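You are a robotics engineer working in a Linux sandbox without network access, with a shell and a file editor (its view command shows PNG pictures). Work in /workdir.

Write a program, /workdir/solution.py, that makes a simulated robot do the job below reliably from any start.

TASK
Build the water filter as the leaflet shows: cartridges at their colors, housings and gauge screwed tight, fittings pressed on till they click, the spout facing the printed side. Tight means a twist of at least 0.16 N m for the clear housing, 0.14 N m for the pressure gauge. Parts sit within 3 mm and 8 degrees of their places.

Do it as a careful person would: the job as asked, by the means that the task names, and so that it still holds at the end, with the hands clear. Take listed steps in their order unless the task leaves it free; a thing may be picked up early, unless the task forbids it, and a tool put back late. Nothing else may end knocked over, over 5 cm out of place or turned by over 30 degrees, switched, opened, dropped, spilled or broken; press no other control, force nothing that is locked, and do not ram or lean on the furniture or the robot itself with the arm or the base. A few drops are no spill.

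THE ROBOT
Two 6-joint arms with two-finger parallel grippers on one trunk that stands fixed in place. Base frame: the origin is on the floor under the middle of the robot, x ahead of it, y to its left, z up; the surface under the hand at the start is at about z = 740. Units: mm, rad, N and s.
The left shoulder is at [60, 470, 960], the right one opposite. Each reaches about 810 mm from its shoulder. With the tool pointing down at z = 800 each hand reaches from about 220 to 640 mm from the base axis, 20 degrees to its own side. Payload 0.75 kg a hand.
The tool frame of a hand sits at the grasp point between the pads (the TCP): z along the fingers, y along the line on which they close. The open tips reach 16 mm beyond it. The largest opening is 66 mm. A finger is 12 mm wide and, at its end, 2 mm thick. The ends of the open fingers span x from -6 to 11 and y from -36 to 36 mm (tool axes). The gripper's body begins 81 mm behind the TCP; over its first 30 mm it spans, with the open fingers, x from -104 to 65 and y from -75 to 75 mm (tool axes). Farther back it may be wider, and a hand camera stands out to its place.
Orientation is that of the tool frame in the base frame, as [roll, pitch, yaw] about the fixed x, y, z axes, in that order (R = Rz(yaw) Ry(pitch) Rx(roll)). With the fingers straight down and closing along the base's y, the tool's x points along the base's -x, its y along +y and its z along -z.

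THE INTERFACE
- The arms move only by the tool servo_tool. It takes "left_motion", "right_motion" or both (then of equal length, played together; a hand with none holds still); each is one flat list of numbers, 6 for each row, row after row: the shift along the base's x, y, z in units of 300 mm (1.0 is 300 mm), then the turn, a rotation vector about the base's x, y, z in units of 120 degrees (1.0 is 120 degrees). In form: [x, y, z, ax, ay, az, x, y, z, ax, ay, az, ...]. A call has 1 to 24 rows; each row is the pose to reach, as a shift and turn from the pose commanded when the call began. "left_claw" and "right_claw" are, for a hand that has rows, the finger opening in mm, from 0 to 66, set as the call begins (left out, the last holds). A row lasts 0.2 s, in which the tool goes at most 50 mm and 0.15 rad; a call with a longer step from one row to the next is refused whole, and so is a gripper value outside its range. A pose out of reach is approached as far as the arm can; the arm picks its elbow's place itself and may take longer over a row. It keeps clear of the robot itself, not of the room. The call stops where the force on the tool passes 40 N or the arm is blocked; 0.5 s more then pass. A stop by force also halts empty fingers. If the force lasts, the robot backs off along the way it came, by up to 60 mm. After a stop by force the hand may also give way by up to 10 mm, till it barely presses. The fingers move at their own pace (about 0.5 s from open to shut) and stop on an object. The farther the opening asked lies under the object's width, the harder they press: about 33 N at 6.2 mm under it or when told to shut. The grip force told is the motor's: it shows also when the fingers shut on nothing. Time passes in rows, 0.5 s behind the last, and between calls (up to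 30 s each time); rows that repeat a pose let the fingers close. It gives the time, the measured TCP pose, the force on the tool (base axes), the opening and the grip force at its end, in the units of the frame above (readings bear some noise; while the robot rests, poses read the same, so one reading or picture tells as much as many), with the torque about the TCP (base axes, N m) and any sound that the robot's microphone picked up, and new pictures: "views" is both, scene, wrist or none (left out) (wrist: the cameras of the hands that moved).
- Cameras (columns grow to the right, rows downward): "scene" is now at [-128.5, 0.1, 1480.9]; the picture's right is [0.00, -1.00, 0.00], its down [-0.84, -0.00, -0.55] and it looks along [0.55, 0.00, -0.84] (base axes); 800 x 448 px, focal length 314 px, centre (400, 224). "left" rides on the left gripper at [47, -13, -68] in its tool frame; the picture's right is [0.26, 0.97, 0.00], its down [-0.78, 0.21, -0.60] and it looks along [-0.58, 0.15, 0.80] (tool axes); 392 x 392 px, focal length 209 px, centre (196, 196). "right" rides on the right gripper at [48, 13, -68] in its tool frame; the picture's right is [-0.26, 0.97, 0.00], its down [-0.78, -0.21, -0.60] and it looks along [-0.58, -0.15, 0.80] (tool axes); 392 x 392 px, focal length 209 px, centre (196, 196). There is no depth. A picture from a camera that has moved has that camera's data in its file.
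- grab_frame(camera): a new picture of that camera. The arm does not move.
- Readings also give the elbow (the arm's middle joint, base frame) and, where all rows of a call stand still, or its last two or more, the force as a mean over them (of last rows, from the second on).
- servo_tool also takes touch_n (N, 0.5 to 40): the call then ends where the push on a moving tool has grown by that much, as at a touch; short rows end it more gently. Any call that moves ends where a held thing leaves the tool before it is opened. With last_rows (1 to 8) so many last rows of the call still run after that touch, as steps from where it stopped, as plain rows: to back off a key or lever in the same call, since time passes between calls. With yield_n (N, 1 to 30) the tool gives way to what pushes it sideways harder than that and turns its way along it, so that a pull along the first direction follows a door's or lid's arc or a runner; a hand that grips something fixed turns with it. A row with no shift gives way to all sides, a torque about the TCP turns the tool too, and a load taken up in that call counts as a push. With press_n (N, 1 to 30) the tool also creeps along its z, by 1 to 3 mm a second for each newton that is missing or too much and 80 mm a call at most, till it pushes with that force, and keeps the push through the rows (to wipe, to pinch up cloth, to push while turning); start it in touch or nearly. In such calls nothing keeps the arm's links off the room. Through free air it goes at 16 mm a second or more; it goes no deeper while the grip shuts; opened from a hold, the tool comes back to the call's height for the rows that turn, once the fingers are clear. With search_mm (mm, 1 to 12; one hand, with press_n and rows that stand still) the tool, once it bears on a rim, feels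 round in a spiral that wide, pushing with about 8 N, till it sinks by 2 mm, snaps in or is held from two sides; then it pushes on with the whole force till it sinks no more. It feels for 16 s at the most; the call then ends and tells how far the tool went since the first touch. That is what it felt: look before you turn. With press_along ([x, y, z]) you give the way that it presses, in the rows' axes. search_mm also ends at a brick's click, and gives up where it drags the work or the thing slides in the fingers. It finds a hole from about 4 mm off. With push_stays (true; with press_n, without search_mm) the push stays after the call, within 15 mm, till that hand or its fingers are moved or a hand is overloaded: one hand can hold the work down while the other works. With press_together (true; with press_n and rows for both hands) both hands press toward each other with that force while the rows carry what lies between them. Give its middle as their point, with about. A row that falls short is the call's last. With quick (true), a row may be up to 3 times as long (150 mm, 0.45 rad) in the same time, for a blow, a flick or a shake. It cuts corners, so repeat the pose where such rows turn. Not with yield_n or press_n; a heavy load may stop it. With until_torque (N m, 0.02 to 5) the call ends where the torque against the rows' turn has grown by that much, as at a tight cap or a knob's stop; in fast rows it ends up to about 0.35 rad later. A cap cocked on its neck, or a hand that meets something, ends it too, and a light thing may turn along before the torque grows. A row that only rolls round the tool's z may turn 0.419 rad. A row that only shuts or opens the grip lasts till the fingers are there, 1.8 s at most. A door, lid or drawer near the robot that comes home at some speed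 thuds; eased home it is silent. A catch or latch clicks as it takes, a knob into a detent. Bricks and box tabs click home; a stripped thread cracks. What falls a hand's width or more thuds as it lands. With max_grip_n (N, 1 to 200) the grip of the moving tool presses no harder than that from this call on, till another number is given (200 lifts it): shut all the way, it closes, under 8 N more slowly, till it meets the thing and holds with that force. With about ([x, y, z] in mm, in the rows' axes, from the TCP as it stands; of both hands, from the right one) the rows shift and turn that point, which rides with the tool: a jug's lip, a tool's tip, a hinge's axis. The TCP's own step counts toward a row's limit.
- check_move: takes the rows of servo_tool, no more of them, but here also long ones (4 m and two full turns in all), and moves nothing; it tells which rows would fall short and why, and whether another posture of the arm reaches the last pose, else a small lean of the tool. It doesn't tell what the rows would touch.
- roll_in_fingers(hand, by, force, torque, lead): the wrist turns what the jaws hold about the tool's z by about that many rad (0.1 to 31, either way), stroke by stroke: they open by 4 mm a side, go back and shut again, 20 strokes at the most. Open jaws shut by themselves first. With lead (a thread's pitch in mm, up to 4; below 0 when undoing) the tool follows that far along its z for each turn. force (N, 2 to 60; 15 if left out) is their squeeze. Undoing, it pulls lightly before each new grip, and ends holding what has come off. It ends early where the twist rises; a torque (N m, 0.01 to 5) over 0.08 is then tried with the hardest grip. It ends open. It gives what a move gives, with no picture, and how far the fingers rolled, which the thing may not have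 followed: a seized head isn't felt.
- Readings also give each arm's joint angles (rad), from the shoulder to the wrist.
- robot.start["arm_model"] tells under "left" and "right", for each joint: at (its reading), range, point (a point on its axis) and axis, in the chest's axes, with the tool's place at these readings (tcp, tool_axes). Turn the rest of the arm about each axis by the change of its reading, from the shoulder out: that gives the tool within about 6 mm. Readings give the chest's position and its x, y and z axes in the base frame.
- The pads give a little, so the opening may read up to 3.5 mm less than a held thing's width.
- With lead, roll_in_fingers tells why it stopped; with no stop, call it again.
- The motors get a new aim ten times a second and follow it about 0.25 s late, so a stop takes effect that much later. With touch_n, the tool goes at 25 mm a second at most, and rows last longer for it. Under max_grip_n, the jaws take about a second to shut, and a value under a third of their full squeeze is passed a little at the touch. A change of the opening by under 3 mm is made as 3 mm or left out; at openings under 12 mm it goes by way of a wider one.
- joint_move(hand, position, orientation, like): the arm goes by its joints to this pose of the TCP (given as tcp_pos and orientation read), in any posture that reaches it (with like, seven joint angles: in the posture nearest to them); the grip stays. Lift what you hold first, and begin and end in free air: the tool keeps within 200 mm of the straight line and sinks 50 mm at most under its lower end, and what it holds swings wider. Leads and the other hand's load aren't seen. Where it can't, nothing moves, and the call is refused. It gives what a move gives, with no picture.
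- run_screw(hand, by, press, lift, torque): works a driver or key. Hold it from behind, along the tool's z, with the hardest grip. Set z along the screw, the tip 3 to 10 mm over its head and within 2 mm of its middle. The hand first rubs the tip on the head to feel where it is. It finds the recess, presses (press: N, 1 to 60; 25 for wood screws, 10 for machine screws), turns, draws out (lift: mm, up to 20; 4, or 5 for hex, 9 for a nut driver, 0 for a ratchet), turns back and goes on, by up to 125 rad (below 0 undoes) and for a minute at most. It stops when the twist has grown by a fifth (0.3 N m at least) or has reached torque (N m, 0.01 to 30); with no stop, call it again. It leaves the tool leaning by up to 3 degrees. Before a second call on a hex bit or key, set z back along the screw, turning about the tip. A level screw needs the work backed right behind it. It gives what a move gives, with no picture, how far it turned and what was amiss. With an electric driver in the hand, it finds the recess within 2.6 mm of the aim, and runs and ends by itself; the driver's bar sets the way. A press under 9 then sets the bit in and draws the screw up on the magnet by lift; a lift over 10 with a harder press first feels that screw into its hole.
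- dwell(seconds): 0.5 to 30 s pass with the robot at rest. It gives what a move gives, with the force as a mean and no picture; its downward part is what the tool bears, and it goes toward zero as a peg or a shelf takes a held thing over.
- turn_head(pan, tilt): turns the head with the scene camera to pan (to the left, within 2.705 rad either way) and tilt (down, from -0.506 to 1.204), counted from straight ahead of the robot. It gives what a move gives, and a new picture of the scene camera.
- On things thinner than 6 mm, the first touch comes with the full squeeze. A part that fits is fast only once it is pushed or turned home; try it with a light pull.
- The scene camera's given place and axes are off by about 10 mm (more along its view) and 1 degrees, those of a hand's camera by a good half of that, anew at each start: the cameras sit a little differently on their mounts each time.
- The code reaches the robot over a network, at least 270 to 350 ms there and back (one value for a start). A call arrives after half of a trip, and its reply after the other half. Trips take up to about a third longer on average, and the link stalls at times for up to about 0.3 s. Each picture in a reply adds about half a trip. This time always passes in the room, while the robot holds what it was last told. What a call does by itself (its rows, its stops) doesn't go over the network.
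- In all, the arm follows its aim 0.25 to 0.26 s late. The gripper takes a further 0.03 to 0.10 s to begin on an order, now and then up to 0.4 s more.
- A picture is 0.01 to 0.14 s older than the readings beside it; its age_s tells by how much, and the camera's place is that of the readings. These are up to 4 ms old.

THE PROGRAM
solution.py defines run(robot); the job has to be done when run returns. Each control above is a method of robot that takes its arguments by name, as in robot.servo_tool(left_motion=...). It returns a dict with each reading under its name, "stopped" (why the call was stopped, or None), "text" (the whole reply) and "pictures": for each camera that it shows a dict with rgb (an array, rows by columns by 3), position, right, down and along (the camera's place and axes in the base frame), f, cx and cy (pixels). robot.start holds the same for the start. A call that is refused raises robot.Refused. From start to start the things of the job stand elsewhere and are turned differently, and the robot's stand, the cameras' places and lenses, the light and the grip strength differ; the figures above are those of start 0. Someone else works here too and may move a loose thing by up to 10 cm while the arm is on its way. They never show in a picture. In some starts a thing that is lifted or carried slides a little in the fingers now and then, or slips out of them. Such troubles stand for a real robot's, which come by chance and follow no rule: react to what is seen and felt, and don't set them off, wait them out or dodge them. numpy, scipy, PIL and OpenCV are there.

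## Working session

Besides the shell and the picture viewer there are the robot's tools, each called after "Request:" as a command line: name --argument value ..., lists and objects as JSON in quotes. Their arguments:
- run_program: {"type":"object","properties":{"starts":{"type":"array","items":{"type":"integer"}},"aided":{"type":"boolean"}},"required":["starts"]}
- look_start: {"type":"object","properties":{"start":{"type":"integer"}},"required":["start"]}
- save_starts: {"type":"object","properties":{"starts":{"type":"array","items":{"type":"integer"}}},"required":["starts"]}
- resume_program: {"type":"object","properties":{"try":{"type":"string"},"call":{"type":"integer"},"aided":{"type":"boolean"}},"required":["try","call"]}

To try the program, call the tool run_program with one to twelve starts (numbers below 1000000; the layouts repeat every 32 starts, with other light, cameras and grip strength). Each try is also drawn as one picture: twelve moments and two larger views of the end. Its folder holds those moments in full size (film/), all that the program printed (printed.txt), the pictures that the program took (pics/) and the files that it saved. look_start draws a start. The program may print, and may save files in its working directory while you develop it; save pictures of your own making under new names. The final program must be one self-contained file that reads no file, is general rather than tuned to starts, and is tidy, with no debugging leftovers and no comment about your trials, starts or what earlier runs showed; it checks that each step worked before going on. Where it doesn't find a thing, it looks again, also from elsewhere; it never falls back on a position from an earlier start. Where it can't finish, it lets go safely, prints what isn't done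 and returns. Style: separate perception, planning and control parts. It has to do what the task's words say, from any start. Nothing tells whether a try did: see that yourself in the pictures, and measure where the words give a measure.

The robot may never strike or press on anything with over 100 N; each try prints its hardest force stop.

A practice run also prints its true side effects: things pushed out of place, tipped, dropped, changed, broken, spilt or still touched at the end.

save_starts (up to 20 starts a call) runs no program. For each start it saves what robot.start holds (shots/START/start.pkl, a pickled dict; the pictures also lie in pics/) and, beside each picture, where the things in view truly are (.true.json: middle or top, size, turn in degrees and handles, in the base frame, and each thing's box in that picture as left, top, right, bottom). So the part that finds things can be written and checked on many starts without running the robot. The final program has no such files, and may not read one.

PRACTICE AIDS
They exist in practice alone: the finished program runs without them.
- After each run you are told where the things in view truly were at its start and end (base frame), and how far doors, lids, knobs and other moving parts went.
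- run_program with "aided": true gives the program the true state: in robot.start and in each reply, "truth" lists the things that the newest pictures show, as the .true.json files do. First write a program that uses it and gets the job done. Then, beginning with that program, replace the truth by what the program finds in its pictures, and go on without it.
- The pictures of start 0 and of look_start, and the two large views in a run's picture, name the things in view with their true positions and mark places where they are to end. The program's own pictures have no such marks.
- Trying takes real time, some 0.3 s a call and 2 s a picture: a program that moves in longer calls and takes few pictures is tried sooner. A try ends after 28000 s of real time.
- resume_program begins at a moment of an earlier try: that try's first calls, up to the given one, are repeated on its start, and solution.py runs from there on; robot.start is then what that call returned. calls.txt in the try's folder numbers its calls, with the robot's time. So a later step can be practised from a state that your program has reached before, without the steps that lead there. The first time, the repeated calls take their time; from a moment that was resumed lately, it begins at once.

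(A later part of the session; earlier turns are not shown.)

Request:
run_program --starts '[82,33,35,37,38,40,44,45,47,48,32,43]' --aided true

```text
start 82: the program ran to its end; ended at 739 s after 330 calls; force stops 0; side effects: none; picture: runs/043_start82/film.png
truly, at the start (base frame, mm): filter base middle [403.0, 4.0, 775.0], turned -123.0 degrees; rubber seal middle [206.0, 203.0, 744.0], turned -3.0 degrees; white cartridge middle [338.0, 284.0, 785.0], turned 60.0 degrees; blue centering cap middle [214.0, -25.0, 748.0], turned 171.0 degrees; rubber seal middle [257.0, 261.0, 744.0], turned 36.0 degrees; black cartridge middle [632.0, 289.0, 785.0], turned -89.0 degrees; blue centering cap middle [425.0, 334.0, 748.0], turned -12.0 degrees; rubber seal middle [239.0, 341.0, 744.0], turned 107.0 degrees; orange cartridge middle [456.0, 213.0, 785.0], turned -163.0 degrees; blue centering cap middle [319.0, 410.0, 748.0], turned -113.0 degrees; inlet elbow middle [217.0, -197.0, 749.0], turned 145.0 degrees; red port cap middle [242.0, -323.0, 749.0], turned 11.0 degrees; green flow knob middle [387.0, -233.0, 751.0], turned -61.0 degrees; pressure gauge middle [316.0, -249.0, 756.0], turned -32.0 degrees; clear housing middle [534.0, -264.0, 768.0], turned -90.0 degrees; clear housing middle [460.0, -316.0, 805.0], turned -87.0 degrees
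truly, at the end (base frame, mm): filter base middle [341.0, 45.0, 775.0], turned -85.0 degrees; rubber seal middle [206.0, 203.0, 744.0], turned -3.0 degrees; white cartridge middle [338.0, 284.0, 785.0], turned 60.0 degrees; blue centering cap middle [214.0, -25.0, 748.0], turned 171.0 degrees; rubber seal middle [257.0, 261.0, 744.0], turned 36.0 degrees; black cartridge middle [632.0, 289.0, 785.0], turned -89.0 degrees; blue centering cap middle [425.0, 334.0, 748.0], turned -12.0 degrees; rubber seal middle [239.0, 341.0, 744.0], turned 107.0 degrees; orange cartridge middle [456.0, 213.0, 785.0], turned -163.0 degrees; blue centering cap middle [319.0, 410.0, 748.0], turned -113.0 degrees; inlet elbow middle [286.0, 173.0, 781.0], turned -84.0 degrees; red port cap middle [242.0, -323.0, 749.0], turned 11.0 degrees; green flow knob middle [387.0, -233.0, 751.0], turned -61.0 degrees; pressure gauge middle [316.0, -249.0, 756.0], turned -32.0 degrees; clear housing middle [534.0, -264.0, 768.0], turned -90.0 degrees; clear housing middle [460.0, -316.0, 805.0], turned -87.0 degrees
Not done, or not surely: red port cap, green flow knob, pressure gauge, rubber seal of stage 1, rubber seal of stage 2, rubber seal of stage 3, white cartridge of stage 1, black cartridge of stage 2, orange cartridge of stage 3, blue cap of stage 1, blue cap of stage 2, blue cap of stage 3, clear housing of stage 1, clear housing of stage 2, clear housing of stage 3

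start 33: the program ran to its end; ended at 945 s after 450 calls; force stops 1, the hardest at 40 N; side effects: none; picture: runs/043_start33/film.png
truly, at the start (base frame, mm): filter base middle [479.0, -22.0, 775.0], turned 90.0 degrees; rubber seal middle [359.0, 66.0, 744.0], turned -109.0 degrees; white cartridge middle [670.0, 236.0, 785.0], turned -91.0 degrees; blue centering cap middle [622.0, 14.0, 748.0], turned 171.0 degrees; rubber seal middle [412.0, 159.0, 744.0], turned -4.0 degrees; black cartridge middle [638.0, 518.0, 785.0], turned -148.0 degrees; blue centering cap middle [506.0, 291.0, 748.0], turned 7.0 degrees; rubber seal middle [359.0, 215.0, 744.0], turned 110.0 degrees; orange cartridge middle [526.0, 219.0, 785.0], turned 51.0 degrees; blue centering cap middle [630.0, 370.0, 748.0], turned 87.0 degrees; inlet elbow middle [341.0, -77.0, 749.0], turned 48.0 degrees; red port cap middle [455.0, -232.0, 749.0], turned -111.0 degrees; green flow knob middle [346.0, 2.0, 751.0], turned 5.0 degrees; pressure gauge middle [579.0, -228.0, 756.0], turned 129.0 degrees; clear housing middle [633.0, -125.0, 768.0], turned 176.0 degrees; clear housing middle [728.0, -257.0, 768.0], turned -133.0 degrees
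truly, at the end (base frame, mm): filter base middle [374.0, -27.0, 775.0], turned 88.0 degrees; rubber seal middle [483.0, -537.0, 744.0], turned -125.0 degrees; white cartridge middle [670.0, 236.0, 785.0], turned -91.0 degrees; blue centering cap middle [622.0, 14.0, 748.0], turned 171.0 degrees; rubber seal middle [412.0, 159.0, 744.0], turned -4.0 degrees; black cartridge middle [638.0, 518.0, 785.0], turned -148.0 degrees; blue centering cap middle [506.0, 291.0, 748.0], turned 7.0 degrees; rubber seal middle [359.0, 215.0, 744.0], turned 110.0 degrees; orange cartridge middle [526.0, 219.0, 785.0], turned 51.0 degrees; blue centering cap middle [630.0, 370.0, 748.0], turned 87.0 degrees; inlet elbow middle [413.0, -161.0, 781.0], turned 88.0 degrees; red port cap middle [455.0, -232.0, 749.0], turned -111.0 degrees; green flow knob middle [511.0, 436.0, 751.0], turned 5.0 degrees; pressure gauge middle [579.0, -228.0, 756.0], turned 129.0 degrees; clear housing middle [633.0, -125.0, 768.0], turned 176.0 degrees; clear housing middle [728.0, -257.0, 768.0], turned -133.0 degrees
Mishap: the spout does not click
Mishap: the spout does not sit well
Mishap: the spout does not sit well
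Not done, or not surely: red port cap, green flow knob, pressure gauge, rubber seal of stage 1, rubber seal of stage 2, rubber seal of stage 3, white cartridge of stage 1, black cartridge of stage 2, orange cartridge of stage 3, blue cap of stage 1, blue cap of stage 2, blue cap of stage 3, clear housing of stage 1, clear housing of stage 2, clear housing of stage 3

start 35: the program ran to its end; ended at 1052 s after 447 calls; force stops 1, the hardest at 40 N; side effects: none; picture: runs/043_start35/film.png
truly, at the start (base frame, mm): filter base middle [429.0, -41.0, 775.0], turned 175.0 degrees; rubber seal middle [589.0, 182.0, 744.0], turned -179.0 degrees; white cartridge middle [389.0, 231.0, 785.0], turned -54.0 degrees; blue centering cap middle [269.0, 103.0, 748.0], turned 14.0 degrees; rubber seal middle [426.0, 349.0, 744.0], turned -48.0 degrees; black cartridge middle [266.0, 304.0, 785.0], turned 88.0 degrees; blue centering cap middle [523.0, 255.0, 748.0], turned -27.0 degrees; rubber seal middle [272.0, 230.0, 744.0], turned 73.0 degrees; orange cartridge middle [497.0, 165.0, 785.0], turned -12.0 degrees; blue centering cap middle [518.0, 345.0, 748.0], turned -41.0 degrees; inlet elbow middle [361.0, -155.0, 749.0], turned -10.0 degrees; red port cap middle [245.0, -256.0, 749.0], turned 28.0 degrees; green flow knob middle [288.0, -187.0, 751.0], turned -142.0 degrees; pressure gauge middle [502.0, -337.0, 756.0], turned -65.0 degrees; clear housing middle [554.0, -209.0, 768.0], turned 50.0 degrees; clear housing middle [651.0, -329.0, 768.0], turned -170.0 degrees
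truly, at the end (base frame, mm): filter base middle [322.0, 10.0, 775.0], turned 99.0 degrees; rubber seal middle [589.0, 182.0, 744.0], turned -179.0 degrees; white cartridge middle [389.0, 231.0, 785.0], turned -54.0 degrees; blue centering cap middle [461.0, 586.0, 748.0], turned 29.0 degrees; rubber seal middle [426.0, 349.0, 744.0], turned -48.0 degrees; black cartridge middle [266.0, 304.0, 785.0], turned 88.0 degrees; blue centering cap middle [523.0, 255.0, 748.0], turned -27.0 degrees; rubber seal middle [272.0, 230.0, 744.0], turned 73.0 degrees; orange cartridge middle [497.0, 165.0, 785.0], turned -12.0 degrees; blue centering cap middle [518.0, 345.0, 748.0], turned -41.0 degrees; inlet elbow middle [385.0, -115.0, 781.0], turned 98.0 degrees; red port cap middle [245.0, -256.0, 749.0], turned 28.0 degrees; green flow knob middle [288.0, -187.0, 751.0], turned -142.0 degrees; pressure gauge middle [502.0, -337.0, 756.0], turned -65.0 degrees; clear housing middle [554.0, -209.0, 768.0], turned 50.0 degrees; clear housing middle [651.0, -329.0, 768.0], turned -170.0 degrees
Mishap: stopped in row 6 (right hand): the held thing left the tool; the commanded pose is now the measured one
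Mishap: the base is not where it was
Not done, or not surely: red port cap, green flow knob, pressure gauge, rubber seal of stage 1, rubber seal of stage 2, rubber seal of stage 3, white cartridge of stage 1, black cartridge of stage 2, orange cartridge of stage 3, blue cap of stage 1, blue cap of stage 2, blue cap of stage 3, clear housing of stage 1, clear housing of stage 2, clear housing of stage 3

start 37: the program ran to its end; ended at 676 s after 294 calls; force stops 0; side effects: none; picture: runs/043_start37/film.png
truly, at the start (base frame, mm): filter base middle [498.0, 158.0, 775.0], turned 88.0 degrees; rubber seal middle [306.0, 224.0, 744.0], turned -114.0 degrees; white cartridge middle [578.0, 425.0, 785.0], turned 167.0 degrees; blue centering cap middle [426.0, 389.0, 748.0], turned -157.0 degrees; rubber seal middle [341.0, 329.0, 744.0], turned 37.0 degrees; black cartridge middle [668.0, 489.0, 785.0], turned 129.0 degrees; blue centering cap middle [373.0, 159.0, 748.0], turned 98.0 degrees; rubber seal middle [336.0, 428.0, 744.0], turned 52.0 degrees; orange cartridge middle [661.0, 291.0, 785.0], turned 37.0 degrees; blue centering cap middle [382.0, 543.0, 748.0], turned 109.0 degrees; inlet elbow middle [292.0, 95.0, 749.0], turned 75.0 degrees; red port cap middle [371.0, 74.0, 749.0], turned 23.0 degrees; green flow knob middle [379.0, -3.0, 751.0], turned 65.0 degrees; pressure gauge middle [403.0, -75.0, 756.0], turned -178.0 degrees; clear housing middle [587.0, -69.0, 768.0], turned -158.0 degrees; clear housing middle [644.0, -173.0, 768.0], turned 175.0 degrees
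truly, at the end (base frame, mm): filter base middle [496.0, 249.0, 775.0], turned 65.0 degrees; rubber seal middle [306.0, 224.0, 744.0], turned -114.0 degrees; white cartridge middle [578.0, 425.0, 785.0], turned 167.0 degrees; blue centering cap middle [426.0, 389.0, 748.0], turned -157.0 degrees; rubber seal middle [341.0, 329.0, 744.0], turned 37.0 degrees; black cartridge middle [668.0, 489.0, 785.0], turned 129.0 degrees; blue centering cap middle [546.0, 601.0, 748.0], turned -127.0 degrees; rubber seal middle [336.0, 428.0, 744.0], turned 52.0 degrees; orange cartridge middle [661.0, 291.0, 785.0], turned 37.0 degrees; blue centering cap middle [382.0, 543.0, 748.0], turned 109.0 degrees; inlet elbow middle [480.0, 110.0, 781.0], turned 65.0 degrees; red port cap middle [371.0, 74.0, 749.0], turned 23.0 degrees; green flow knob middle [379.0, -3.0, 751.0], turned 65.0 degrees; pressure gauge middle [403.0, -75.0, 756.0], turned -178.0 degrees; clear housing middle [587.0, -69.0, 768.0], turned -158.0 degrees; clear housing middle [644.0, -173.0, 768.0], turned 175.0 degrees
Not done, or not surely: red port cap, green flow knob, pressure gauge, rubber seal of stage 1, rubber seal of stage 2, rubber seal of stage 3, white cartridge of stage 1, black cartridge of stage 2, orange cartridge of stage 3, blue cap of stage 1, blue cap of stage 2, blue cap of stage 3, clear housing of stage 1, clear housing of stage 2, clear housing of stage 3

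start 38: the program ran to its end; ended at 790 s after 373 calls; force stops 1, the hardest at 40 N; side effects: none; picture: runs/043_start38/film.png
truly, at the start (base frame, mm): filter base middle [370.0, -18.0, 775.0], turned 120.0 degrees; rubber seal middle [370.0, 363.0, 744.0], turned -166.0 degrees; white cartridge middle [366.0, 208.0, 785.0], turned -15.0 degrees; blue centering cap middle [281.0, 256.0, 748.0], turned 158.0 degrees; rubber seal middle [347.0, 288.0, 744.0], turned -158.0 degrees; black cartridge middle [507.0, 336.0, 785.0], turned 95.0 degrees; blue centering cap middle [461.0, 193.0, 748.0], turned 64.0 degrees; rubber seal middle [470.0, 469.0, 744.0], turned 118.0 degrees; orange cartridge middle [585.0, 136.0, 785.0], turned 163.0 degrees; blue centering cap middle [629.0, 341.0, 748.0], turned -168.0 degrees; inlet elbow middle [262.0, -286.0, 749.0], turned 101.0 degrees; red port cap middle [360.0, -450.0, 749.0], turned 6.0 degrees; green flow knob middle [485.0, -419.0, 751.0], turned 44.0 degrees; pressure gauge middle [326.0, -313.0, 756.0], turned -70.0 degrees; clear housing middle [547.0, -230.0, 768.0], turned 0.0 degrees; clear housing middle [498.0, -310.0, 768.0], turned 167.0 degrees
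truly, at the end (base frame, mm): filter base middle [369.0, 12.0, 775.0], turned 53.0 degrees; rubber seal middle [370.0, 363.0, 744.0], turned -166.0 degrees; white cartridge middle [366.0, 208.0, 785.0], turned -15.0 degrees; blue centering cap middle [281.0, 256.0, 748.0], turned 158.0 degrees; rubber seal middle [347.0, 288.0, 744.0], turned -158.0 degrees; black cartridge middle [507.0, 336.0, 785.0], turned 95.0 degrees; blue centering cap middle [461.0, 193.0, 748.0], turned 64.0 degrees; rubber seal middle [470.0, 469.0, 744.0], turned 118.0 degrees; orange cartridge middle [585.0, 136.0, 785.0], turned 163.0 degrees; blue centering cap middle [629.0, 341.0, 748.0], turned -168.0 degrees; inlet elbow middle [325.0, -121.0, 781.0], turned 52.0 degrees; red port cap middle [360.0, -450.0, 749.0], turned 6.0 degrees; green flow knob middle [485.0, -419.0, 751.0], turned 44.0 degrees; pressure gauge middle [326.0, -313.0, 756.0], turned -70.0 degrees; clear housing middle [547.0, -230.0, 768.0], turned 0.0 degrees; clear housing middle [498.0, -310.0, 768.0], turned 167.0 degrees
Not done, or not surely: red port cap, green flow knob, pressure gauge, rubber seal of stage 1, rubber seal of stage 2, rubber seal of stage 3, white cartridge of stage 1, black cartridge of stage 2, orange cartridge of stage 3, blue cap of stage 1, blue cap of stage 2, blue cap of stage 3, clear housing of stage 1, clear housing of stage 2, clear housing of stage 3

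start 40: the program ran to its end; ended at 911 s after 393 calls; force stops 0; side effects: none; picture: runs/043_start40/film.png
truly, at the start (base frame, mm): filter base middle [491.0, 57.0, 775.0], turned 69.0 degrees; rubber seal middle [566.0, 282.0, 744.0], turned 41.0 degrees; white cartridge middle [485.0, 462.0, 785.0], turned -145.0 degrees; blue centering cap middle [317.0, 204.0, 748.0], turned -58.0 degrees; rubber seal middle [355.0, 334.0, 744.0], turned 176.0 degrees; black cartridge middle [580.0, 454.0, 785.0], turned 36.0 degrees; blue centering cap middle [272.0, 131.0, 748.0], turned 2.0 degrees; rubber seal middle [353.0, 537.0, 744.0], turned -151.0 degrees; orange cartridge middle [536.0, 380.0, 785.0], turned -95.0 degrees; blue centering cap middle [449.0, 577.0, 748.0], turned 34.0 degrees; inlet elbow middle [323.0, -194.0, 749.0], turned -139.0 degrees; red port cap middle [456.0, -394.0, 749.0], turned -125.0 degrees; green flow knob middle [253.0, 49.0, 751.0], turned -13.0 degrees; pressure gauge middle [393.0, -188.0, 756.0], turned 56.0 degrees; clear housing middle [489.0, -167.0, 805.0], turned 11.0 degrees; clear housing middle [640.0, -219.0, 768.0], turned -177.0 degrees
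truly, at the end (base frame, mm): filter base middle [367.0, 32.0, 775.0], turned 60.0 degrees; rubber seal middle [566.0, 282.0, 744.0], turned 41.0 degrees; white cartridge middle [485.0, 462.0, 785.0], turned -145.0 degrees; blue centering cap middle [317.0, 204.0, 748.0], turned -58.0 degrees; rubber seal middle [355.0, 334.0, 744.0], turned 176.0 degrees; black cartridge middle [580.0, 454.0, 785.0], turned 36.0 degrees; blue centering cap middle [272.0, 131.0, 748.0], turned 2.0 degrees; rubber seal middle [353.0, 537.0, 744.0], turned -151.0 degrees; orange cartridge middle [536.0, 380.0, 785.0], turned -95.0 degrees; blue centering cap middle [449.0, 577.0, 748.0], turned 34.0 degrees; inlet elbow middle [338.0, -105.0, 781.0], turned 59.0 degrees; red port cap middle [456.0, -394.0, 749.0], turned -125.0 degrees; green flow knob middle [253.0, 49.0, 751.0], turned -13.0 degrees; pressure gauge middle [450.0, -213.0, 756.0], turned 58.0 degrees; clear housing middle [489.0, -167.0, 805.0], turned 11.0 degrees; clear housing middle [640.0, -219.0, 768.0], turned -177.0 degrees
Mishap: the inlet elbow is not where it was
Mishap: the inlet elbow is not where it was
Mishap: the inlet elbow is not where it was
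Mishap: the inlet elbow is not where it was
Mishap: the inlet elbow is not where it was
Not done, or not surely: red port cap, green flow knob, pressure gauge, rubber seal of stage 1, rubber seal of stage 2, rubber seal of stage 3, white cartridge of stage 1, black cartridge of stage 2, orange cartridge of stage 3, blue cap of stage 1, blue cap of stage 2, blue cap of stage 3, clear housing of stage 1, clear housing of stage 2, clear housing of stage 3

start 44: the program ran to its end; ended at 658 s after 284 calls; force stops 0; side effects: none; picture: runs/043_start44/film.png
truly, at the start (base frame, mm): filter base middle [455.0, 50.0, 775.0], turned -90.0 degrees; rubber seal middle [347.0, -11.0, 744.0], turned 79.0 degrees; white cartridge middle [445.0, 393.0, 785.0], turned 5.0 degrees; blue centering cap middle [596.0, 29.0, 748.0], turned 140.0 degrees; rubber seal middle [258.0, 240.0, 744.0], turned 80.0 degrees; black cartridge middle [632.0, 392.0, 785.0], turned 63.0 degrees; blue centering cap middle [409.0, 481.0, 748.0], turned -38.0 degrees; rubber seal middle [387.0, 366.0, 744.0], turned 141.0 degrees; orange cartridge middle [458.0, 286.0, 785.0], turned -87.0 degrees; blue centering cap middle [285.0, 151.0, 748.0], turned 33.0 degrees; inlet elbow middle [241.0, -100.0, 749.0], turned 78.0 degrees; red port cap middle [260.0, -272.0, 749.0], turned -22.0 degrees; green flow knob middle [661.0, -337.0, 751.0], turned 57.0 degrees; pressure gauge middle [309.0, -212.0, 756.0], turned 94.0 degrees; clear housing middle [527.0, -164.0, 768.0], turned 161.0 degrees; clear housing middle [456.0, -282.0, 768.0], turned -23.0 degrees
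truly, at the end (base frame, mm): filter base middle [420.0, 180.0, 775.0], turned -72.0 degrees; rubber seal middle [347.0, -11.0, 744.0], turned 79.0 degrees; white cartridge middle [445.0, 393.0, 785.0], turned 5.0 degrees; blue centering cap middle [329.0, 600.0, 748.0], turned 80.0 degrees; rubber seal middle [258.0, 240.0, 744.0], turned 80.0 degrees; black cartridge middle [632.0, 392.0, 785.0], turned 63.0 degrees; blue centering cap middle [409.0, 481.0, 748.0], turned -38.0 degrees; rubber seal middle [387.0, 366.0, 744.0], turned 141.0 degrees; orange cartridge middle [598.0, 597.0, 785.0], turned -42.0 degrees; blue centering cap middle [285.0, 151.0, 748.0], turned 33.0 degrees; inlet elbow middle [337.0, 293.0, 781.0], turned -72.0 degrees; red port cap middle [260.0, -272.0, 749.0], turned -22.0 degrees; green flow knob middle [661.0, -337.0, 751.0], turned 57.0 degrees; pressure gauge middle [309.0, -212.0, 756.0], turned 94.0 degrees; clear housing middle [527.0, -164.0, 768.0], turned 161.0 degrees; clear housing middle [456.0, -282.0, 768.0], turned -23.0 degrees
Not done, or not surely: red port cap, green flow knob, pressure gauge, rubber seal of stage 1, rubber seal of stage 2, rubber seal of stage 3, white cartridge of stage 1, black cartridge of stage 2, orange cartridge of stage 3, blue cap of stage 1, blue cap of stage 2, blue cap of stage 3, clear housing of stage 1, clear housing of stage 2, clear housing of stage 3

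start 45: the program ran to its end; ended at 794 s after 373 calls; force stops 0; side effects: none; picture: runs/043_start45/film.png
truly, at the start (base frame, mm): filter base middle [505.0, 0.0, 775.0], turned -90.0 degrees; rubber seal middle [378.0, 120.0, 744.0], turned 35.0 degrees; white cartridge middle [529.0, 258.0, 785.0], turned -161.0 degrees; blue centering cap middle [382.0, 7.0, 748.0], turned -123.0 degrees; rubber seal middle [403.0, 201.0, 744.0], turned -11.0 degrees; black cartridge middle [378.0, 386.0, 785.0], turned 106.0 degrees; blue centering cap middle [609.0, 351.0, 748.0], turned 56.0 degrees; rubber seal middle [540.0, 330.0, 744.0], turned -35.0 degrees; orange cartridge middle [629.0, 185.0, 785.0], turned -150.0 degrees; blue centering cap middle [356.0, 493.0, 748.0], turned 4.0 degrees; inlet elbow middle [292.0, -77.0, 749.0], turned 74.0 degrees; red port cap middle [378.0, -189.0, 749.0], turned 29.0 degrees; green flow knob middle [382.0, -253.0, 751.0], turned -82.0 degrees; pressure gauge middle [480.0, -298.0, 756.0], turned -81.0 degrees; clear housing middle [590.0, -223.0, 768.0], turned -116.0 degrees; clear housing middle [499.0, -227.0, 805.0], turned -80.0 degrees
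truly, at the end (base frame, mm): filter base middle [345.0, 140.0, 775.0], turned -90.0 degrees; rubber seal middle [447.0, 599.0, 744.0], turned 110.0 degrees; white cartridge middle [529.0, 258.0, 785.0], turned -161.0 degrees; blue centering cap middle [523.0, 480.0, 748.0], turned -78.0 degrees; rubber seal middle [297.0, 599.0, 744.0], turned 49.0 degrees; black cartridge middle [378.0, 386.0, 785.0], turned 106.0 degrees; blue centering cap middle [609.0, 351.0, 748.0], turned 56.0 degrees; rubber seal middle [540.0, 330.0, 744.0], turned -35.0 degrees; orange cartridge middle [629.0, 185.0, 785.0], turned -150.0 degrees; blue centering cap middle [356.0, 493.0, 748.0], turned 4.0 degrees; inlet elbow middle [299.0, 272.0, 781.0], turned -90.0 degrees; red port cap middle [378.0, -189.0, 749.0], turned 29.0 degrees; green flow knob middle [382.0, -253.0, 751.0], turned -82.0 degrees; pressure gauge middle [480.0, -298.0, 756.0], turned -81.0 degrees; clear housing middle [590.0, -223.0, 768.0], turned -116.0 degrees; clear housing middle [499.0, -227.0, 805.0], turned -80.0 degrees
Not done, or not surely: red port cap, green flow knob, pressure gauge, rubber seal of stage 1, rubber seal of stage 2, rubber seal of stage 3, white cartridge of stage 1, black cartridge of stage 2, orange cartridge of stage 3, blue cap of stage 1, blue cap of stage 2, blue cap of stage 3, clear housing of stage 1, clear housing of stage 2, clear housing of stage 3

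start 47: the program ran to its end; ended at 921 s after 408 calls; force stops 0; side effects: none; picture: runs/043_start47/film.png
truly, at the start (base frame, mm): filter base middle [389.0, 25.0, 775.0], turned -85.0 degrees; rubber seal middle [254.0, 138.0, 744.0], turned 90.0 degrees; white cartridge middle [489.0, 358.0, 785.0], turned 5.0 degrees; blue centering cap middle [249.0, -38.0, 748.0], turned -164.0 degrees; rubber seal middle [338.0, 282.0, 744.0], turned -156.0 degrees; black cartridge middle [516.0, 516.0, 785.0], turned 87.0 degrees; blue centering cap middle [428.0, 237.0, 748.0], turned 22.0 degrees; rubber seal middle [283.0, 376.0, 744.0], turned -114.0 degrees; orange cartridge middle [519.0, 253.0, 785.0], turned -68.0 degrees; blue centering cap middle [235.0, 82.0, 748.0], turned 88.0 degrees; inlet elbow middle [239.0, -187.0, 749.0], turned 96.0 degrees; red port cap middle [528.0, -24.0, 749.0], turned 28.0 degrees; green flow knob middle [532.0, -200.0, 751.0], turned -150.0 degrees; pressure gauge middle [354.0, -305.0, 756.0], turned 163.0 degrees; clear housing middle [423.0, -221.0, 768.0], turned 173.0 degrees; clear housing middle [535.0, -363.0, 768.0], turned -43.0 degrees
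truly, at the end (base frame, mm): filter base middle [368.0, 25.0, 775.0], turned -83.0 degrees; rubber seal middle [254.0, 138.0, 744.0], turned 90.0 degrees; white cartridge middle [489.0, 358.0, 785.0], turned 5.0 degrees; blue centering cap middle [249.0, -38.0, 748.0], turned -164.0 degrees; rubber seal middle [338.0, 282.0, 744.0], turned -156.0 degrees; black cartridge middle [516.0, 516.0, 785.0], turned 87.0 degrees; blue centering cap middle [428.0, 237.0, 748.0], turned 22.0 degrees; rubber seal middle [283.0, 376.0, 744.0], turned -114.0 degrees; orange cartridge middle [519.0, 253.0, 785.0], turned -68.0 degrees; blue centering cap middle [235.0, 82.0, 748.0], turned 88.0 degrees; inlet elbow middle [309.0, 151.0, 781.0], turned -83.0 degrees; red port cap middle [528.0, -24.0, 749.0], turned 28.0 degrees; green flow knob middle [532.0, -200.0, 751.0], turned -150.0 degrees; pressure gauge middle [354.0, -305.0, 756.0], turned 163.0 degrees; clear housing middle [423.0, -221.0, 768.0], turned 173.0 degrees; clear housing middle [535.0, -363.0, 768.0], turned -43.0 degrees
Not done, or not surely: red port cap, green flow knob, pressure gauge, rubber seal of stage 1, rubber seal of stage 2, rubber seal of stage 3, white cartridge of stage 1, black cartridge of stage 2, orange cartridge of stage 3, blue cap of stage 1, blue cap of stage 2, blue cap of stage 3, clear housing of stage 1, clear housing of stage 2, clear housing of stage 3

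start 48: the program ran to its end; ended at 757 s after 338 calls; force stops 0; side effects: none; picture: runs/043_start48/film.png
truly, at the start (base frame, mm): filter base middle [459.0, 88.0, 775.0], turned -59.0 degrees; rubber seal middle [268.0, 98.0, 744.0], turned 179.0 degrees; white cartridge middle [370.0, 440.0, 785.0], turned -162.0 degrees; blue centering cap middle [287.0, 511.0, 748.0], turned 72.0 degrees; rubber seal middle [375.0, 293.0, 744.0], turned -5.0 degrees; black cartridge middle [497.0, 390.0, 785.0], turned 89.0 degrees; blue centering cap middle [362.0, 538.0, 748.0], turned -109.0 degrees; rubber seal middle [508.0, 461.0, 744.0], turned -54.0 degrees; orange cartridge middle [471.0, 305.0, 785.0], turned -40.0 degrees; blue centering cap middle [286.0, 440.0, 748.0], turned 83.0 degrees; inlet elbow middle [369.0, -379.0, 749.0], turned 102.0 degrees; red port cap middle [392.0, -117.0, 749.0], turned -99.0 degrees; green flow knob middle [267.0, 40.0, 751.0], turned -132.0 degrees; pressure gauge middle [304.0, -170.0, 756.0], turned 56.0 degrees; clear housing middle [624.0, -130.0, 768.0], turned 6.0 degrees; clear housing middle [667.0, -224.0, 768.0], turned -179.0 degrees
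truly, at the end (base frame, mm): filter base middle [378.0, 169.0, 775.0], turned -62.0 degrees; rubber seal middle [268.0, 98.0, 744.0], turned 179.0 degrees; white cartridge middle [370.0, 440.0, 785.0], turned -162.0 degrees; blue centering cap middle [287.0, 511.0, 748.0], turned 72.0 degrees; rubber seal middle [473.0, 596.0, 744.0], turned 127.0 degrees; black cartridge middle [497.0, 390.0, 785.0], turned 89.0 degrees; blue centering cap middle [362.0, 538.0, 748.0], turned -109.0 degrees; rubber seal middle [508.0, 461.0, 744.0], turned -54.0 degrees; orange cartridge middle [471.0, 305.0, 785.0], turned -40.0 degrees; blue centering cap middle [286.0, 440.0, 748.0], turned 83.0 degrees; inlet elbow middle [277.0, 266.0, 781.0], turned -62.0 degrees; red port cap middle [392.0, -117.0, 749.0], turned -99.0 degrees; green flow knob middle [267.0, 40.0, 751.0], turned -132.0 degrees; pressure gauge middle [304.0, -170.0, 756.0], turned 56.0 degrees; clear housing middle [624.0, -130.0, 768.0], turned 6.0 degrees; clear housing middle [667.0, -224.0, 768.0], turned -179.0 degrees
Not done, or not surely: red port cap, green flow knob, pressure gauge, rubber seal of stage 1, rubber seal of stage 2, rubber seal of stage 3, white cartridge of stage 1, black cartridge of stage 2, orange cartridge of stage 3, blue cap of stage 1, blue cap of stage 2, blue cap of stage 3, clear housing of stage 1, clear housing of stage 2, clear housing of stage 3

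start 32: the program ran to its end; ended at 651 s after 284 calls; force stops 0; side effects: none; picture: runs/043_start32/film.png
truly, at the start (base frame, mm): filter base middle [432.0, 58.0, 775.0], turned -90.0 degrees; rubber seal middle [306.0, 459.0, 744.0], turned -147.0 degrees; white cartridge middle [601.0, 367.0, 785.0], turned 104.0 degrees; blue centering cap middle [289.0, 189.0, 748.0], turned -48.0 degrees; rubber seal middle [408.0, 413.0, 744.0], turned 44.0 degrees; black cartridge middle [635.0, 476.0, 785.0], turned 85.0 degrees; blue centering cap middle [351.0, 335.0, 748.0], turned -115.0 degrees; rubber seal middle [271.0, 365.0, 744.0], turned 120.0 degrees; orange cartridge middle [609.0, 171.0, 785.0], turned -153.0 degrees; blue centering cap middle [513.0, 328.0, 748.0], turned 21.0 degrees; inlet elbow middle [235.0, 102.0, 749.0], turned -106.0 degrees; red port cap middle [288.0, 48.0, 749.0], turned -126.0 degrees; green flow knob middle [309.0, -224.0, 751.0], turned -172.0 degrees; pressure gauge middle [396.0, -260.0, 756.0], turned 146.0 degrees; clear housing middle [599.0, -63.0, 768.0], turned 103.0 degrees; clear housing middle [666.0, -195.0, 768.0], turned -10.0 degrees
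truly, at the end (base frame, mm): filter base middle [373.0, 133.0, 775.0], turned -79.0 degrees; rubber seal middle [306.0, 459.0, 744.0], turned -147.0 degrees; white cartridge middle [601.0, 367.0, 785.0], turned 104.0 degrees; blue centering cap middle [467.0, 601.0, 748.0], turned 57.0 degrees; rubber seal middle [408.0, 413.0, 744.0], turned 44.0 degrees; black cartridge middle [635.0, 476.0, 785.0], turned 85.0 degrees; blue centering cap middle [351.0, 335.0, 748.0], turned -115.0 degrees; rubber seal middle [271.0, 365.0, 744.0], turned 120.0 degrees; orange cartridge middle [609.0, 171.0, 785.0], turned -153.0 degrees; blue centering cap middle [513.0, 328.0, 748.0], turned 21.0 degrees; inlet elbow middle [306.0, 255.0, 781.0], turned -80.0 degrees; red port cap middle [288.0, 48.0, 749.0], turned -126.0 degrees; green flow knob middle [309.0, -224.0, 751.0], turned -172.0 degrees; pressure gauge middle [396.0, -260.0, 756.0], turned 146.0 degrees; clear housing middle [599.0, -63.0, 768.0], turned 103.0 degrees; clear housing middle [666.0, -195.0, 768.0], turned -10.0 degrees
Not done, or not surely: red port cap, green flow knob, pressure gauge, rubber seal of stage 1, rubber seal of stage 2, rubber seal of stage 3, white cartridge of stage 1, black cartridge of stage 2, orange cartridge of stage 3, blue cap of stage 1, blue cap of stage 2, blue cap of stage 3, clear housing of stage 1, clear housing of stage 2, clear housing of stage 3

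start 43: the program ran to its end; ended at 934 s after 427 calls; force stops 0; side effects: none; picture: runs/043_start43/film.png
truly, at the start (base frame, mm): filter base middle [437.0, 0.0, 775.0], turned -87.0 degrees; rubber seal middle [489.0, 236.0, 744.0], turned -36.0 degrees; white cartridge middle [511.0, 328.0, 785.0], turned -73.0 degrees; blue centering cap middle [294.0, 42.0, 748.0], turned -155.0 degrees; rubber seal middle [360.0, 383.0, 744.0], turned 121.0 degrees; black cartridge middle [643.0, 368.0, 785.0], turned -64.0 degrees; blue centering cap middle [329.0, 311.0, 748.0], turned 173.0 degrees; rubber seal middle [610.0, 206.0, 744.0], turned 156.0 degrees; orange cartridge middle [380.0, 224.0, 785.0], turned 110.0 degrees; blue centering cap middle [437.0, 407.0, 748.0], turned 148.0 degrees; inlet elbow middle [462.0, -448.0, 749.0], turned 168.0 degrees; red port cap middle [315.0, -232.0, 749.0], turned -159.0 degrees; green flow knob middle [298.0, -66.0, 751.0], turned 132.0 degrees; pressure gauge middle [382.0, -241.0, 756.0], turned 165.0 degrees; clear housing middle [559.0, -135.0, 768.0], turned 140.0 degrees; clear housing middle [502.0, -348.0, 768.0], turned 41.0 degrees
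truly, at the end (base frame, mm): filter base middle [381.0, 168.0, 775.0], turned -67.0 degrees; rubber seal middle [489.0, 236.0, 744.0], turned -36.0 degrees; white cartridge middle [511.0, 328.0, 785.0], turned -73.0 degrees; blue centering cap middle [294.0, 42.0, 748.0], turned -155.0 degrees; rubber seal middle [360.0, 383.0, 744.0], turned 121.0 degrees; black cartridge middle [643.0, 368.0, 785.0], turned -64.0 degrees; blue centering cap middle [607.0, 586.0, 748.0], turned -157.0 degrees; rubber seal middle [610.0, 206.0, 744.0], turned 156.0 degrees; orange cartridge middle [381.0, 601.0, 785.0], turned 124.0 degrees; blue centering cap middle [437.0, 407.0, 748.0], turned 148.0 degrees; inlet elbow middle [289.0, 273.0, 781.0], turned -66.0 degrees; red port cap middle [315.0, -232.0, 749.0], turned -159.0 degrees; green flow knob middle [298.0, -66.0, 751.0], turned 132.0 degrees; pressure gauge middle [382.0, -241.0, 756.0], turned 165.0 degrees; clear housing middle [560.0, -135.0, 769.0], turned 140.0 degrees; clear housing middle [502.0, -348.0, 768.0], turned 41.0 degrees
Not done, or not surely: red port cap, green flow knob, pressure gauge, rubber seal of stage 1, rubber seal of stage 2, rubber seal of stage 3, white cartridge of stage 1, black cartridge of stage 2, orange cartridge of stage 3, blue cap of stage 1, blue cap of stage 2, blue cap of stage 3, clear housing of stage 1, clear housing of stage 2, clear housing of stage 3
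```

```bash
cd /workdir; python3 t78.py runs/043 2>&1 | awk '/^043/{print prev; print; next}{prev=$0} END{print prev}' | cut -c1-120; for d in runs/043_*; do echo $d $(grep "measure p.* spout" $d/t.txt | tail -1 | cut -c1-140); done; sed -n '/^STEP spout part seen/,$p' runs/043_start33/t.txt | cut -c1-150; echo; sed -n '/^STEP inlet/,/enter/p' runs/043_start40/t.txt | cut -c1-150 | head -50
```

```text
043_start32 before est 1.6 true notruth after true notruth q [  43.   61.   52.   44.   82. -110.]
      273 [ 0.1  0.5 -1. ] [0.2 1.5 0.2] [-4.  5. 14.]
043_start33 before est 0.1 true notruth after true notruth q [ 50.  60.  55.  47.  39. -70.]
      337 [ 0.3  0.7 -0.6] [-0.8  0.2  0.4] [ 16. -24.  17.]
043_start35 before est 0.9 true notruth after true notruth q [ 55.  62.  50.  48.  47. -78.]
      410 [ 0.1  0.7 -0.3] [-0.9  0.5  0.8] [  0. -12.  21.]
043_start37 before est 1.3 true notruth after true notruth q [ -28.   54.   66.   46.   73. -115.]
      283 [ 0.7 -0.7 -2. ] [-0.3  1.4  0.3] [ -8. -17.  20.]
043_start38 before est 3.1 true notruth after true notruth q [ 48.  61.  53.  38.  33. -55.]
      329 [-0.6  0.7 -0.5] [ 0.2  0.4 -2.1] [ 7. -8. 18.]
043_start40 before est 1.8 true notruth after true notruth q [-27.  57.  60. -42.  78. 123.]
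      382 [ 0.4 -0.1 -1.5] [ 0.5  1.3 -2.2] [-7. 17. 12.]
043_start43 before est 4. true notruth after true notruth q [  42.   62.   50.   51.   71. -103.]
      371 [ 1.2  0.7 -0.9] [ 0.3  1.4 -0.3] [ -6. -20.  26.]
043_start44 before est -0.5 true notruth after true notruth q [ 43.  62.  51.  49.  63. -95.]
      269 [-0.6  0.5 -1.2] [-1.2  1.4  1. ] [-3. -6. 14.]
043_start45 before est 0.7 true notruth after true notruth q [  49.   54.   68.   47.   70. -114.]
      358 [ 0.5 -0.1 -1.3] [-0.3  1.2  0.8] [-4. -1. 10.]
043_start47 before est 2.1 true notruth after true notruth q [ 66.  53.  67. -32.  92. 137.]
      283 [ 3.8 -0.4 -9.1] [ 0.3  1.3 -2.3] [-2. -1. 24.]
043_start47 before est 5.6 true notruth after true notruth q [ 66.  52.  69. -34.  90. 136.]
      312 [ 3.   0.2 -7.7] [-0.   1.4 -5.1] [-15.  15.  28.]
043_start47 before est 3.2 true notruth after true notruth q [ 66.  53.  68. -33.  91. 137.]
      339 [ 3.6 -0.3 -9.2] [ 0.2  1.4 -3.1] [-9.  6. 27.]
043_start48 before est 2.5 true notruth after true notruth q [  44.   61.   53.   47.   66. -100.]
      325 [ 1.2  1.7 -7.4] [ 0.1  1.5 -0.5] [ -7. -14.  29.]
043_start82 before est -1.8 true notruth after true notruth q [  39.   44.   89.   47.   69. -132.]
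      319 [ 0.4  0.6 -1.4] [-0.3  1.2  2.5] [ -8. -13.  17.]
runs/043_start32 measure p46 spout ok share 0.88 n120 [-0.1 -0. -0.7 -0.5 0.1 -0.6] notruth
runs/043_start33 measure p60 spout ok share 0.61 n78 [ 0.2 -0.1 -0. -1.2 0.5 4.4] notruth
runs/043_start35 measure p65 spout ok share 0.81 n95 [ 0. 0.1 -0.3 -0.1 0.1 0.1] notruth
runs/043_start37 measure p48 spout ok share 0.61 n88 [ 0. 0.1 -0.3 -0.2 -0.7 1.5] notruth
runs/043_start38 measure p51 spout ok share 0.69 n94 [-0. 0.1 -0.5 -0.5 0.3 -2.8] notruth
runs/043_start40 measure p72 spout ok share 0.66 n81 [ 0.1 0.1 -0. 0.4 -1. -0.1] notruth
runs/043_start43 measure p59 spout ok share 0.79 n116 [ 0.3 0.2 -1.1 0.4 -0.2 2.8] notruth
runs/043_start44 measure p48 spout ok share 0.74 n98 [ 0. 0.1 -0.3 0.2 0.3 1.7] notruth
runs/043_start45 measure p54 spout ok share 0.82 n127 [ 0.1 0.2 -0.1 -0.3 0. 2.1] notruth
runs/043_start47 measure p54 spout ok share 0.73 n77 [ 0.1 -0.2 -0.1 -0.2 -0.3 -1.4] notruth
runs/043_start48 measure p53 spout ok share 0.80 n86 [ 0.1 0.2 -0.4 0.2 0.5 3.1] notruth
runs/043_start82 measure p54 spout ok share 0.68 n84 [ 0. -0. 0.4 0.1 -0.5 2.4] notruth
STEP spout part seen  [319 p50 879s]
    base p51 share 0.97 n329 moved [0.5 0.3 0.1] est-true [-6.2 -0.3] -0.1
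    glide left -0.1 [-0.8 -0.2  0.1  0.3 -0.1  0.1] F -0.8 [331 p51 895s]
    gripped w 33.2 err [-0.3 -1.1  0.1  0.1  0.   0.1] q [ 50.  60.  55.  47.  39. -70.] [332 p51 897s]
    press False dz -0.6 F 12.1 ft [23.5, 16.8, 17.2] [337 p51 905s]
STEP spout part   [340 p51 909s]
    base p52 share 1.00 n383 moved [-0.4  0.2 -0.1] est-true [-6.4 -0.6] -0.2
    measure p52 spout ok share 0.74 n104 [ 0.2  0.2 -0.9 -1.2  0.3 -1.5] notruth
    sits True [346 p52 924s]
STEP spout part seen  [346 p52 924s]
    base p53 share 0.98 n237 moved [ 0.  -0.4 -0.1] est-true [-6.  -0.6] -0.3
    enter left 9.0 [-1.5 -3.9 -3.  -0.7  0.2 -0. ] F 4.4 q [59. 58. 47. -3. 43.  7.] [374 p53 958s]
      STOP stopped in row 2 (right hand): the force on the tool passed its limit at 40 N (the reading
    press False dz 0.5 F -3.6 ft [1.6, 3.0, -0.3] [388 p53 981s]
!! Mishap: the spout does not click [392 p53 986s]
STEP spout part   [398 p53 992s]
    base p54 share 0.98 n378 moved [-2.8  2.   0.3] est-true [-6.1 -0.3] -0.0
    measure p54 spout ok share 0.72 n100 [ 0.3  0.1 -1.6 -1.3  0.4  1.7] notruth
    sits True [401 p54 1001s]
STEP spout part seen  [401 p54 1001s]
    base p55 share 0.95 n207 moved [-0.2  0.5  0.1] est-true [-6.5 -0.5] 0.0
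    enter left 9.3 [-0.7  1.5 -3.3  0.1  0.2  0.4] F 5.6 q [ -57.   52.   60.   27.   81. -123.] [411 p55 1012s]
      heard snap
    press True dz -0.6 F 24.0 ft [-1.3, -4.6, 26.9] [417 p55 1021s]
STEP spout part   [421 p55 1025s]
    base p56 share 0.99 n388 moved [-0.2 -0.5 -0.1] est-true [-6.1 -0.7] -0.1
    measure p56 spout ok share 0.73 n99 [ 0.1  0.1 -0.8 -0.8  0.3 12.5] notruth
    sits False [423 p56 1028s]
    base p57 share 0.96 n369 moved [-0.1  0.1 -0.1] est-true [-6.1 -0.7] -0.2
    measure p57 spout ok share 0.69 n75 [ 0.1 -0.1  0.4 -0.2 -0.6  9.6] notruth
    sits False [425 p57 1031s]
!! Mishap: the spout does not sit well [425 p57 1031s]
STEP spout part  fixed [430 p57 1036s]
    base p58 share 0.99 n408 moved [ 0.1 -0.1  0. ] est-true [-6.  -0.7] -0.2
    measure p58 spout ok share 0.77 n94 [ 0.2 -0.1 -0.2 -0.3  0.4 13.6] notruth
    sits False [432 p58 1040s]
    base p59 share 0.98 n324 moved [0.2 0.2 0.1] est-true [-6.1 -0.5] -0.1
    measure p59 spout ok share 0.81 n109 [ 0.1  0.  -0.4 -0.   0.  12.6] notruth
    sits False [435 p59 1046s]
!! Mishap: the spout does not sit well [435 p59 1046s]
STEP spout part  fixed [441 p59 1053s]
    base p60 share 0.99 n392 moved [-0.4 -0.5  0.1] est-true [-5.6 -1. ] -0.0
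    measure p60 spout ok share 0.61 n78 [ 0.2 -0.1 -0.  -1.2  0.5  4.4] notruth
    sits True [444 p60 1058s]
!! Not done, or not surely: red port cap, green flow knob, pressure gauge, rubber seal of stage 1, rubber seal of stage 2, rubber seal of stage 3, whi

STEP inlet elbow    [93 p21 421s]
    base p22 share 0.99 n249 moved [-0.1  0.1  0. ] est-true [-4.9 -3.8] -0.9
    refine p23 inlet elbow r2 ok share 1.00 n81 [ 309.4 -202. ] rest 2 est-true [-9.4 -4.6  1.6] tilt 91/90 Tyaw 161
    refine p23 pressure gauge r2 FAIL share 0.00 n0 [ 386.6 -192. ] rest 0 notruth
    refine p23 spout r2 ok share 0.75 n169 [ 384. -284.] rest 1 notruth
  pick inlet elbow right cost 7.3 grasp 31 w 29.7 lean 9>9 to [ 317.5 -508. ] rest 2 [96 p23 470s]
    refine p24 inlet elbow r5 ok share 0.99 n87 [ 309.2 -202.1] rest 2 est-true [-9.6 -4.7  1.6] tilt 91/90 Tyaw 161
    glide left -0.2 [ 0.3  0.2  0.2 -0.2  0.  -0.2] F 0.5 [101 p24 477s]
    gripped w 29.2 err [ 0.4 -0.7  0.9 -0.3  0.1 -0.2] q [ 47.  31. 108.   2.  48.   8.] [102 p24 479s]
    held p25 inlet elbow share 0.95 n106 [ 0.9  1.2  0.2  0.  -0.4  0.1] est-true [-12.9   4.6   0.5] tilt 90/90 Tyaw 91
    glide left 0.6 [-0.2  0.2 -0.6  0.   0.2 -0.2] F 7.1 [110 p25 492s]
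STEP inlet elbow    [113 p25 496s]
    base p26 share 1.00 n249 moved [-0.1  0.   0. ] est-true [-5.  -3.9] -0.9
    discover p26 [('pressure gauge', [443.0, -218.0])]
    refine p27 pressure gauge r25 ok share 0.83 n24 [ 442.7 -216.4] rest 0 est-true [-3.3  0.2  0.2] tilt 0/0
    refine p28 inlet elbow r5 ok share 0.76 n65 [ 326.2 -494.2] rest 2 est-true [-11.8   5.3   1.6] tilt 91/90 Tyaw 90
  pick inlet elbow right cost 4.8 grasp 185 w 38.4 lean 50>40 to [ 340. -510.] rest 0 [120 p28 521s]
    refine p29 inlet elbow r5 FAIL share 0.42 n35 [ 326.2 -494.2] rest 2 est-true [-11.8   5.3   1.6] tilt 91/90 Tyaw 90
!! Mishap: the inlet elbow is not where it was [122 p29 524s]
STEP inlet elbow    [127 p29 530s]
    base p30 share 1.00 n249 moved [ 0.  0. -0.] est-true [-5.  -3.9] -0.9
    refine p31 inlet elbow r25 ok share 1.00 n35 [ 325.8 -495.2] rest 2 est-true [-12.2   4.2   1.6] tilt 91/90 Tyaw 90
    refine p32 inlet elbow r2 ok share 0.65 n54 [ 326.2 -494.1] rest 2 est-true [-11.8   5.4   1.6] tilt 91/90 Tyaw 90
  pick inlet elbow right cost 6.6 grasp 185 w 38.4 lean 50>40 to [ 325. -510.] rest 0 [134 p32 557s]
    refine p33 inlet elbow r5 FAIL share 0.47 n39 [ 326.2 -494.1] rest 2 est-true [-11.8   5.4   1.6] tilt 91/90 Tyaw 90
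!! Mishap: the inlet elbow is not where it was [136 p33 560s]
STEP inlet elbow    [141 p33 566s]
    base p34 share 1.00 n249 moved [-0.  0.  0.] est-true [-5.  -3.9] -0.9
    refine p35 inlet elbow r25 ok share 0.87 n34 [ 325.8 -495.6] rest 2 est-true [-12.2   3.8   1.6] tilt 91/90 Tyaw 90
    refine p36 inlet elbow r2 ok share 0.67 n56 [ 326.4 -494.2] rest 2 est-true [-11.6   5.2   1.6] tilt 91/90 Tyaw 90
  pick inlet elbow right cost 7.5 grasp 185 w 38.4 lean 50>40 to [ 325. -510.] rest 0 [146 p36 595s]
    refine p37 inlet elbow r5 FAIL share 0.46 n38 [ 326.4 -494.2] rest 2 est-true [-11.6   5.2   1.6] tilt 91/90 Tyaw 90
!! Mishap: the inlet elbow is not where it was [148 p37 598s]
STEP inlet elbow    [153 p37 604s]
    base p38 share 1.00 n249 moved [ 0.  0. -0.] est-true [-5.1 -3.9] -0.9
    refine p39 inlet elbow r25 ok share 0.82 n32 [ 325.8 -495.1] rest 2 est-true [-12.2   4.3   1.6] tilt 91/90 Tyaw 90
    refine p40 inlet elbow r2 ok share 0.67 n56 [ 326.3 -493.8] rest 2 est-true [-11.7   5.7   1.6] tilt 91/90 Tyaw 90
  pick inlet elbow right cost 8.4 grasp 185 w 38.4 lean 50>40 to [ 325. -510.] rest 0 [158 p40 619s]
    refine p41 inlet elbow r5 FAIL share 0.40 n33 [ 326.3 -493.8] rest 2 est-true [-11.7   5.7   1.6] tilt 91/90 Tyaw 90
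!! Mishap: the inlet elbow is not where it was [160 p41 622s]
STEP inlet elbow    [165 p41 628s]
    base p42 share 1.00 n249 moved [-0.  0.  0.] est-true [-5.1 -3.9] -0.9
    refine p43 inlet elbow r25 ok share 0.90 n35 [ 325.9 -495.1] rest 2 est-true [-12.1   4.3   1.6] tilt 91/90 Tyaw 90
    refine p44 inlet elbow r2 ok share 0.92 n49 [ 326.2 -495.2] rest 2 est-true [-11.8   4.3   1.6] tilt 91/90 Tyaw 90
  pick inlet elbow right cost 9.6 grasp 185 w 38.4 lean 50>40 to [ 325. -510.] rest 0 [171 p44 666s]
    refine p45 inlet elbow r5 FAIL share 0.44 n38 [ 326.2 -495.2] rest 2 est-true [-11.8   4.3   1.6] tilt 91/90 Tyaw 90
!! Mishap: the inlet elbow is not where it was [174 p45 673s]
STEP inlet elbow    [179 p45 679s]
    base p46 share 1.00 n249 moved [-0.  0.  0.] est-true [-5.1 -3.9] -0.9
    refine p47 inlet elbow r25 ok share 0.76 n31 [ 326.2 -494.9] rest 2 est-true [-11.8   4.5   1.6] tilt 91/90 Tyaw 90
```

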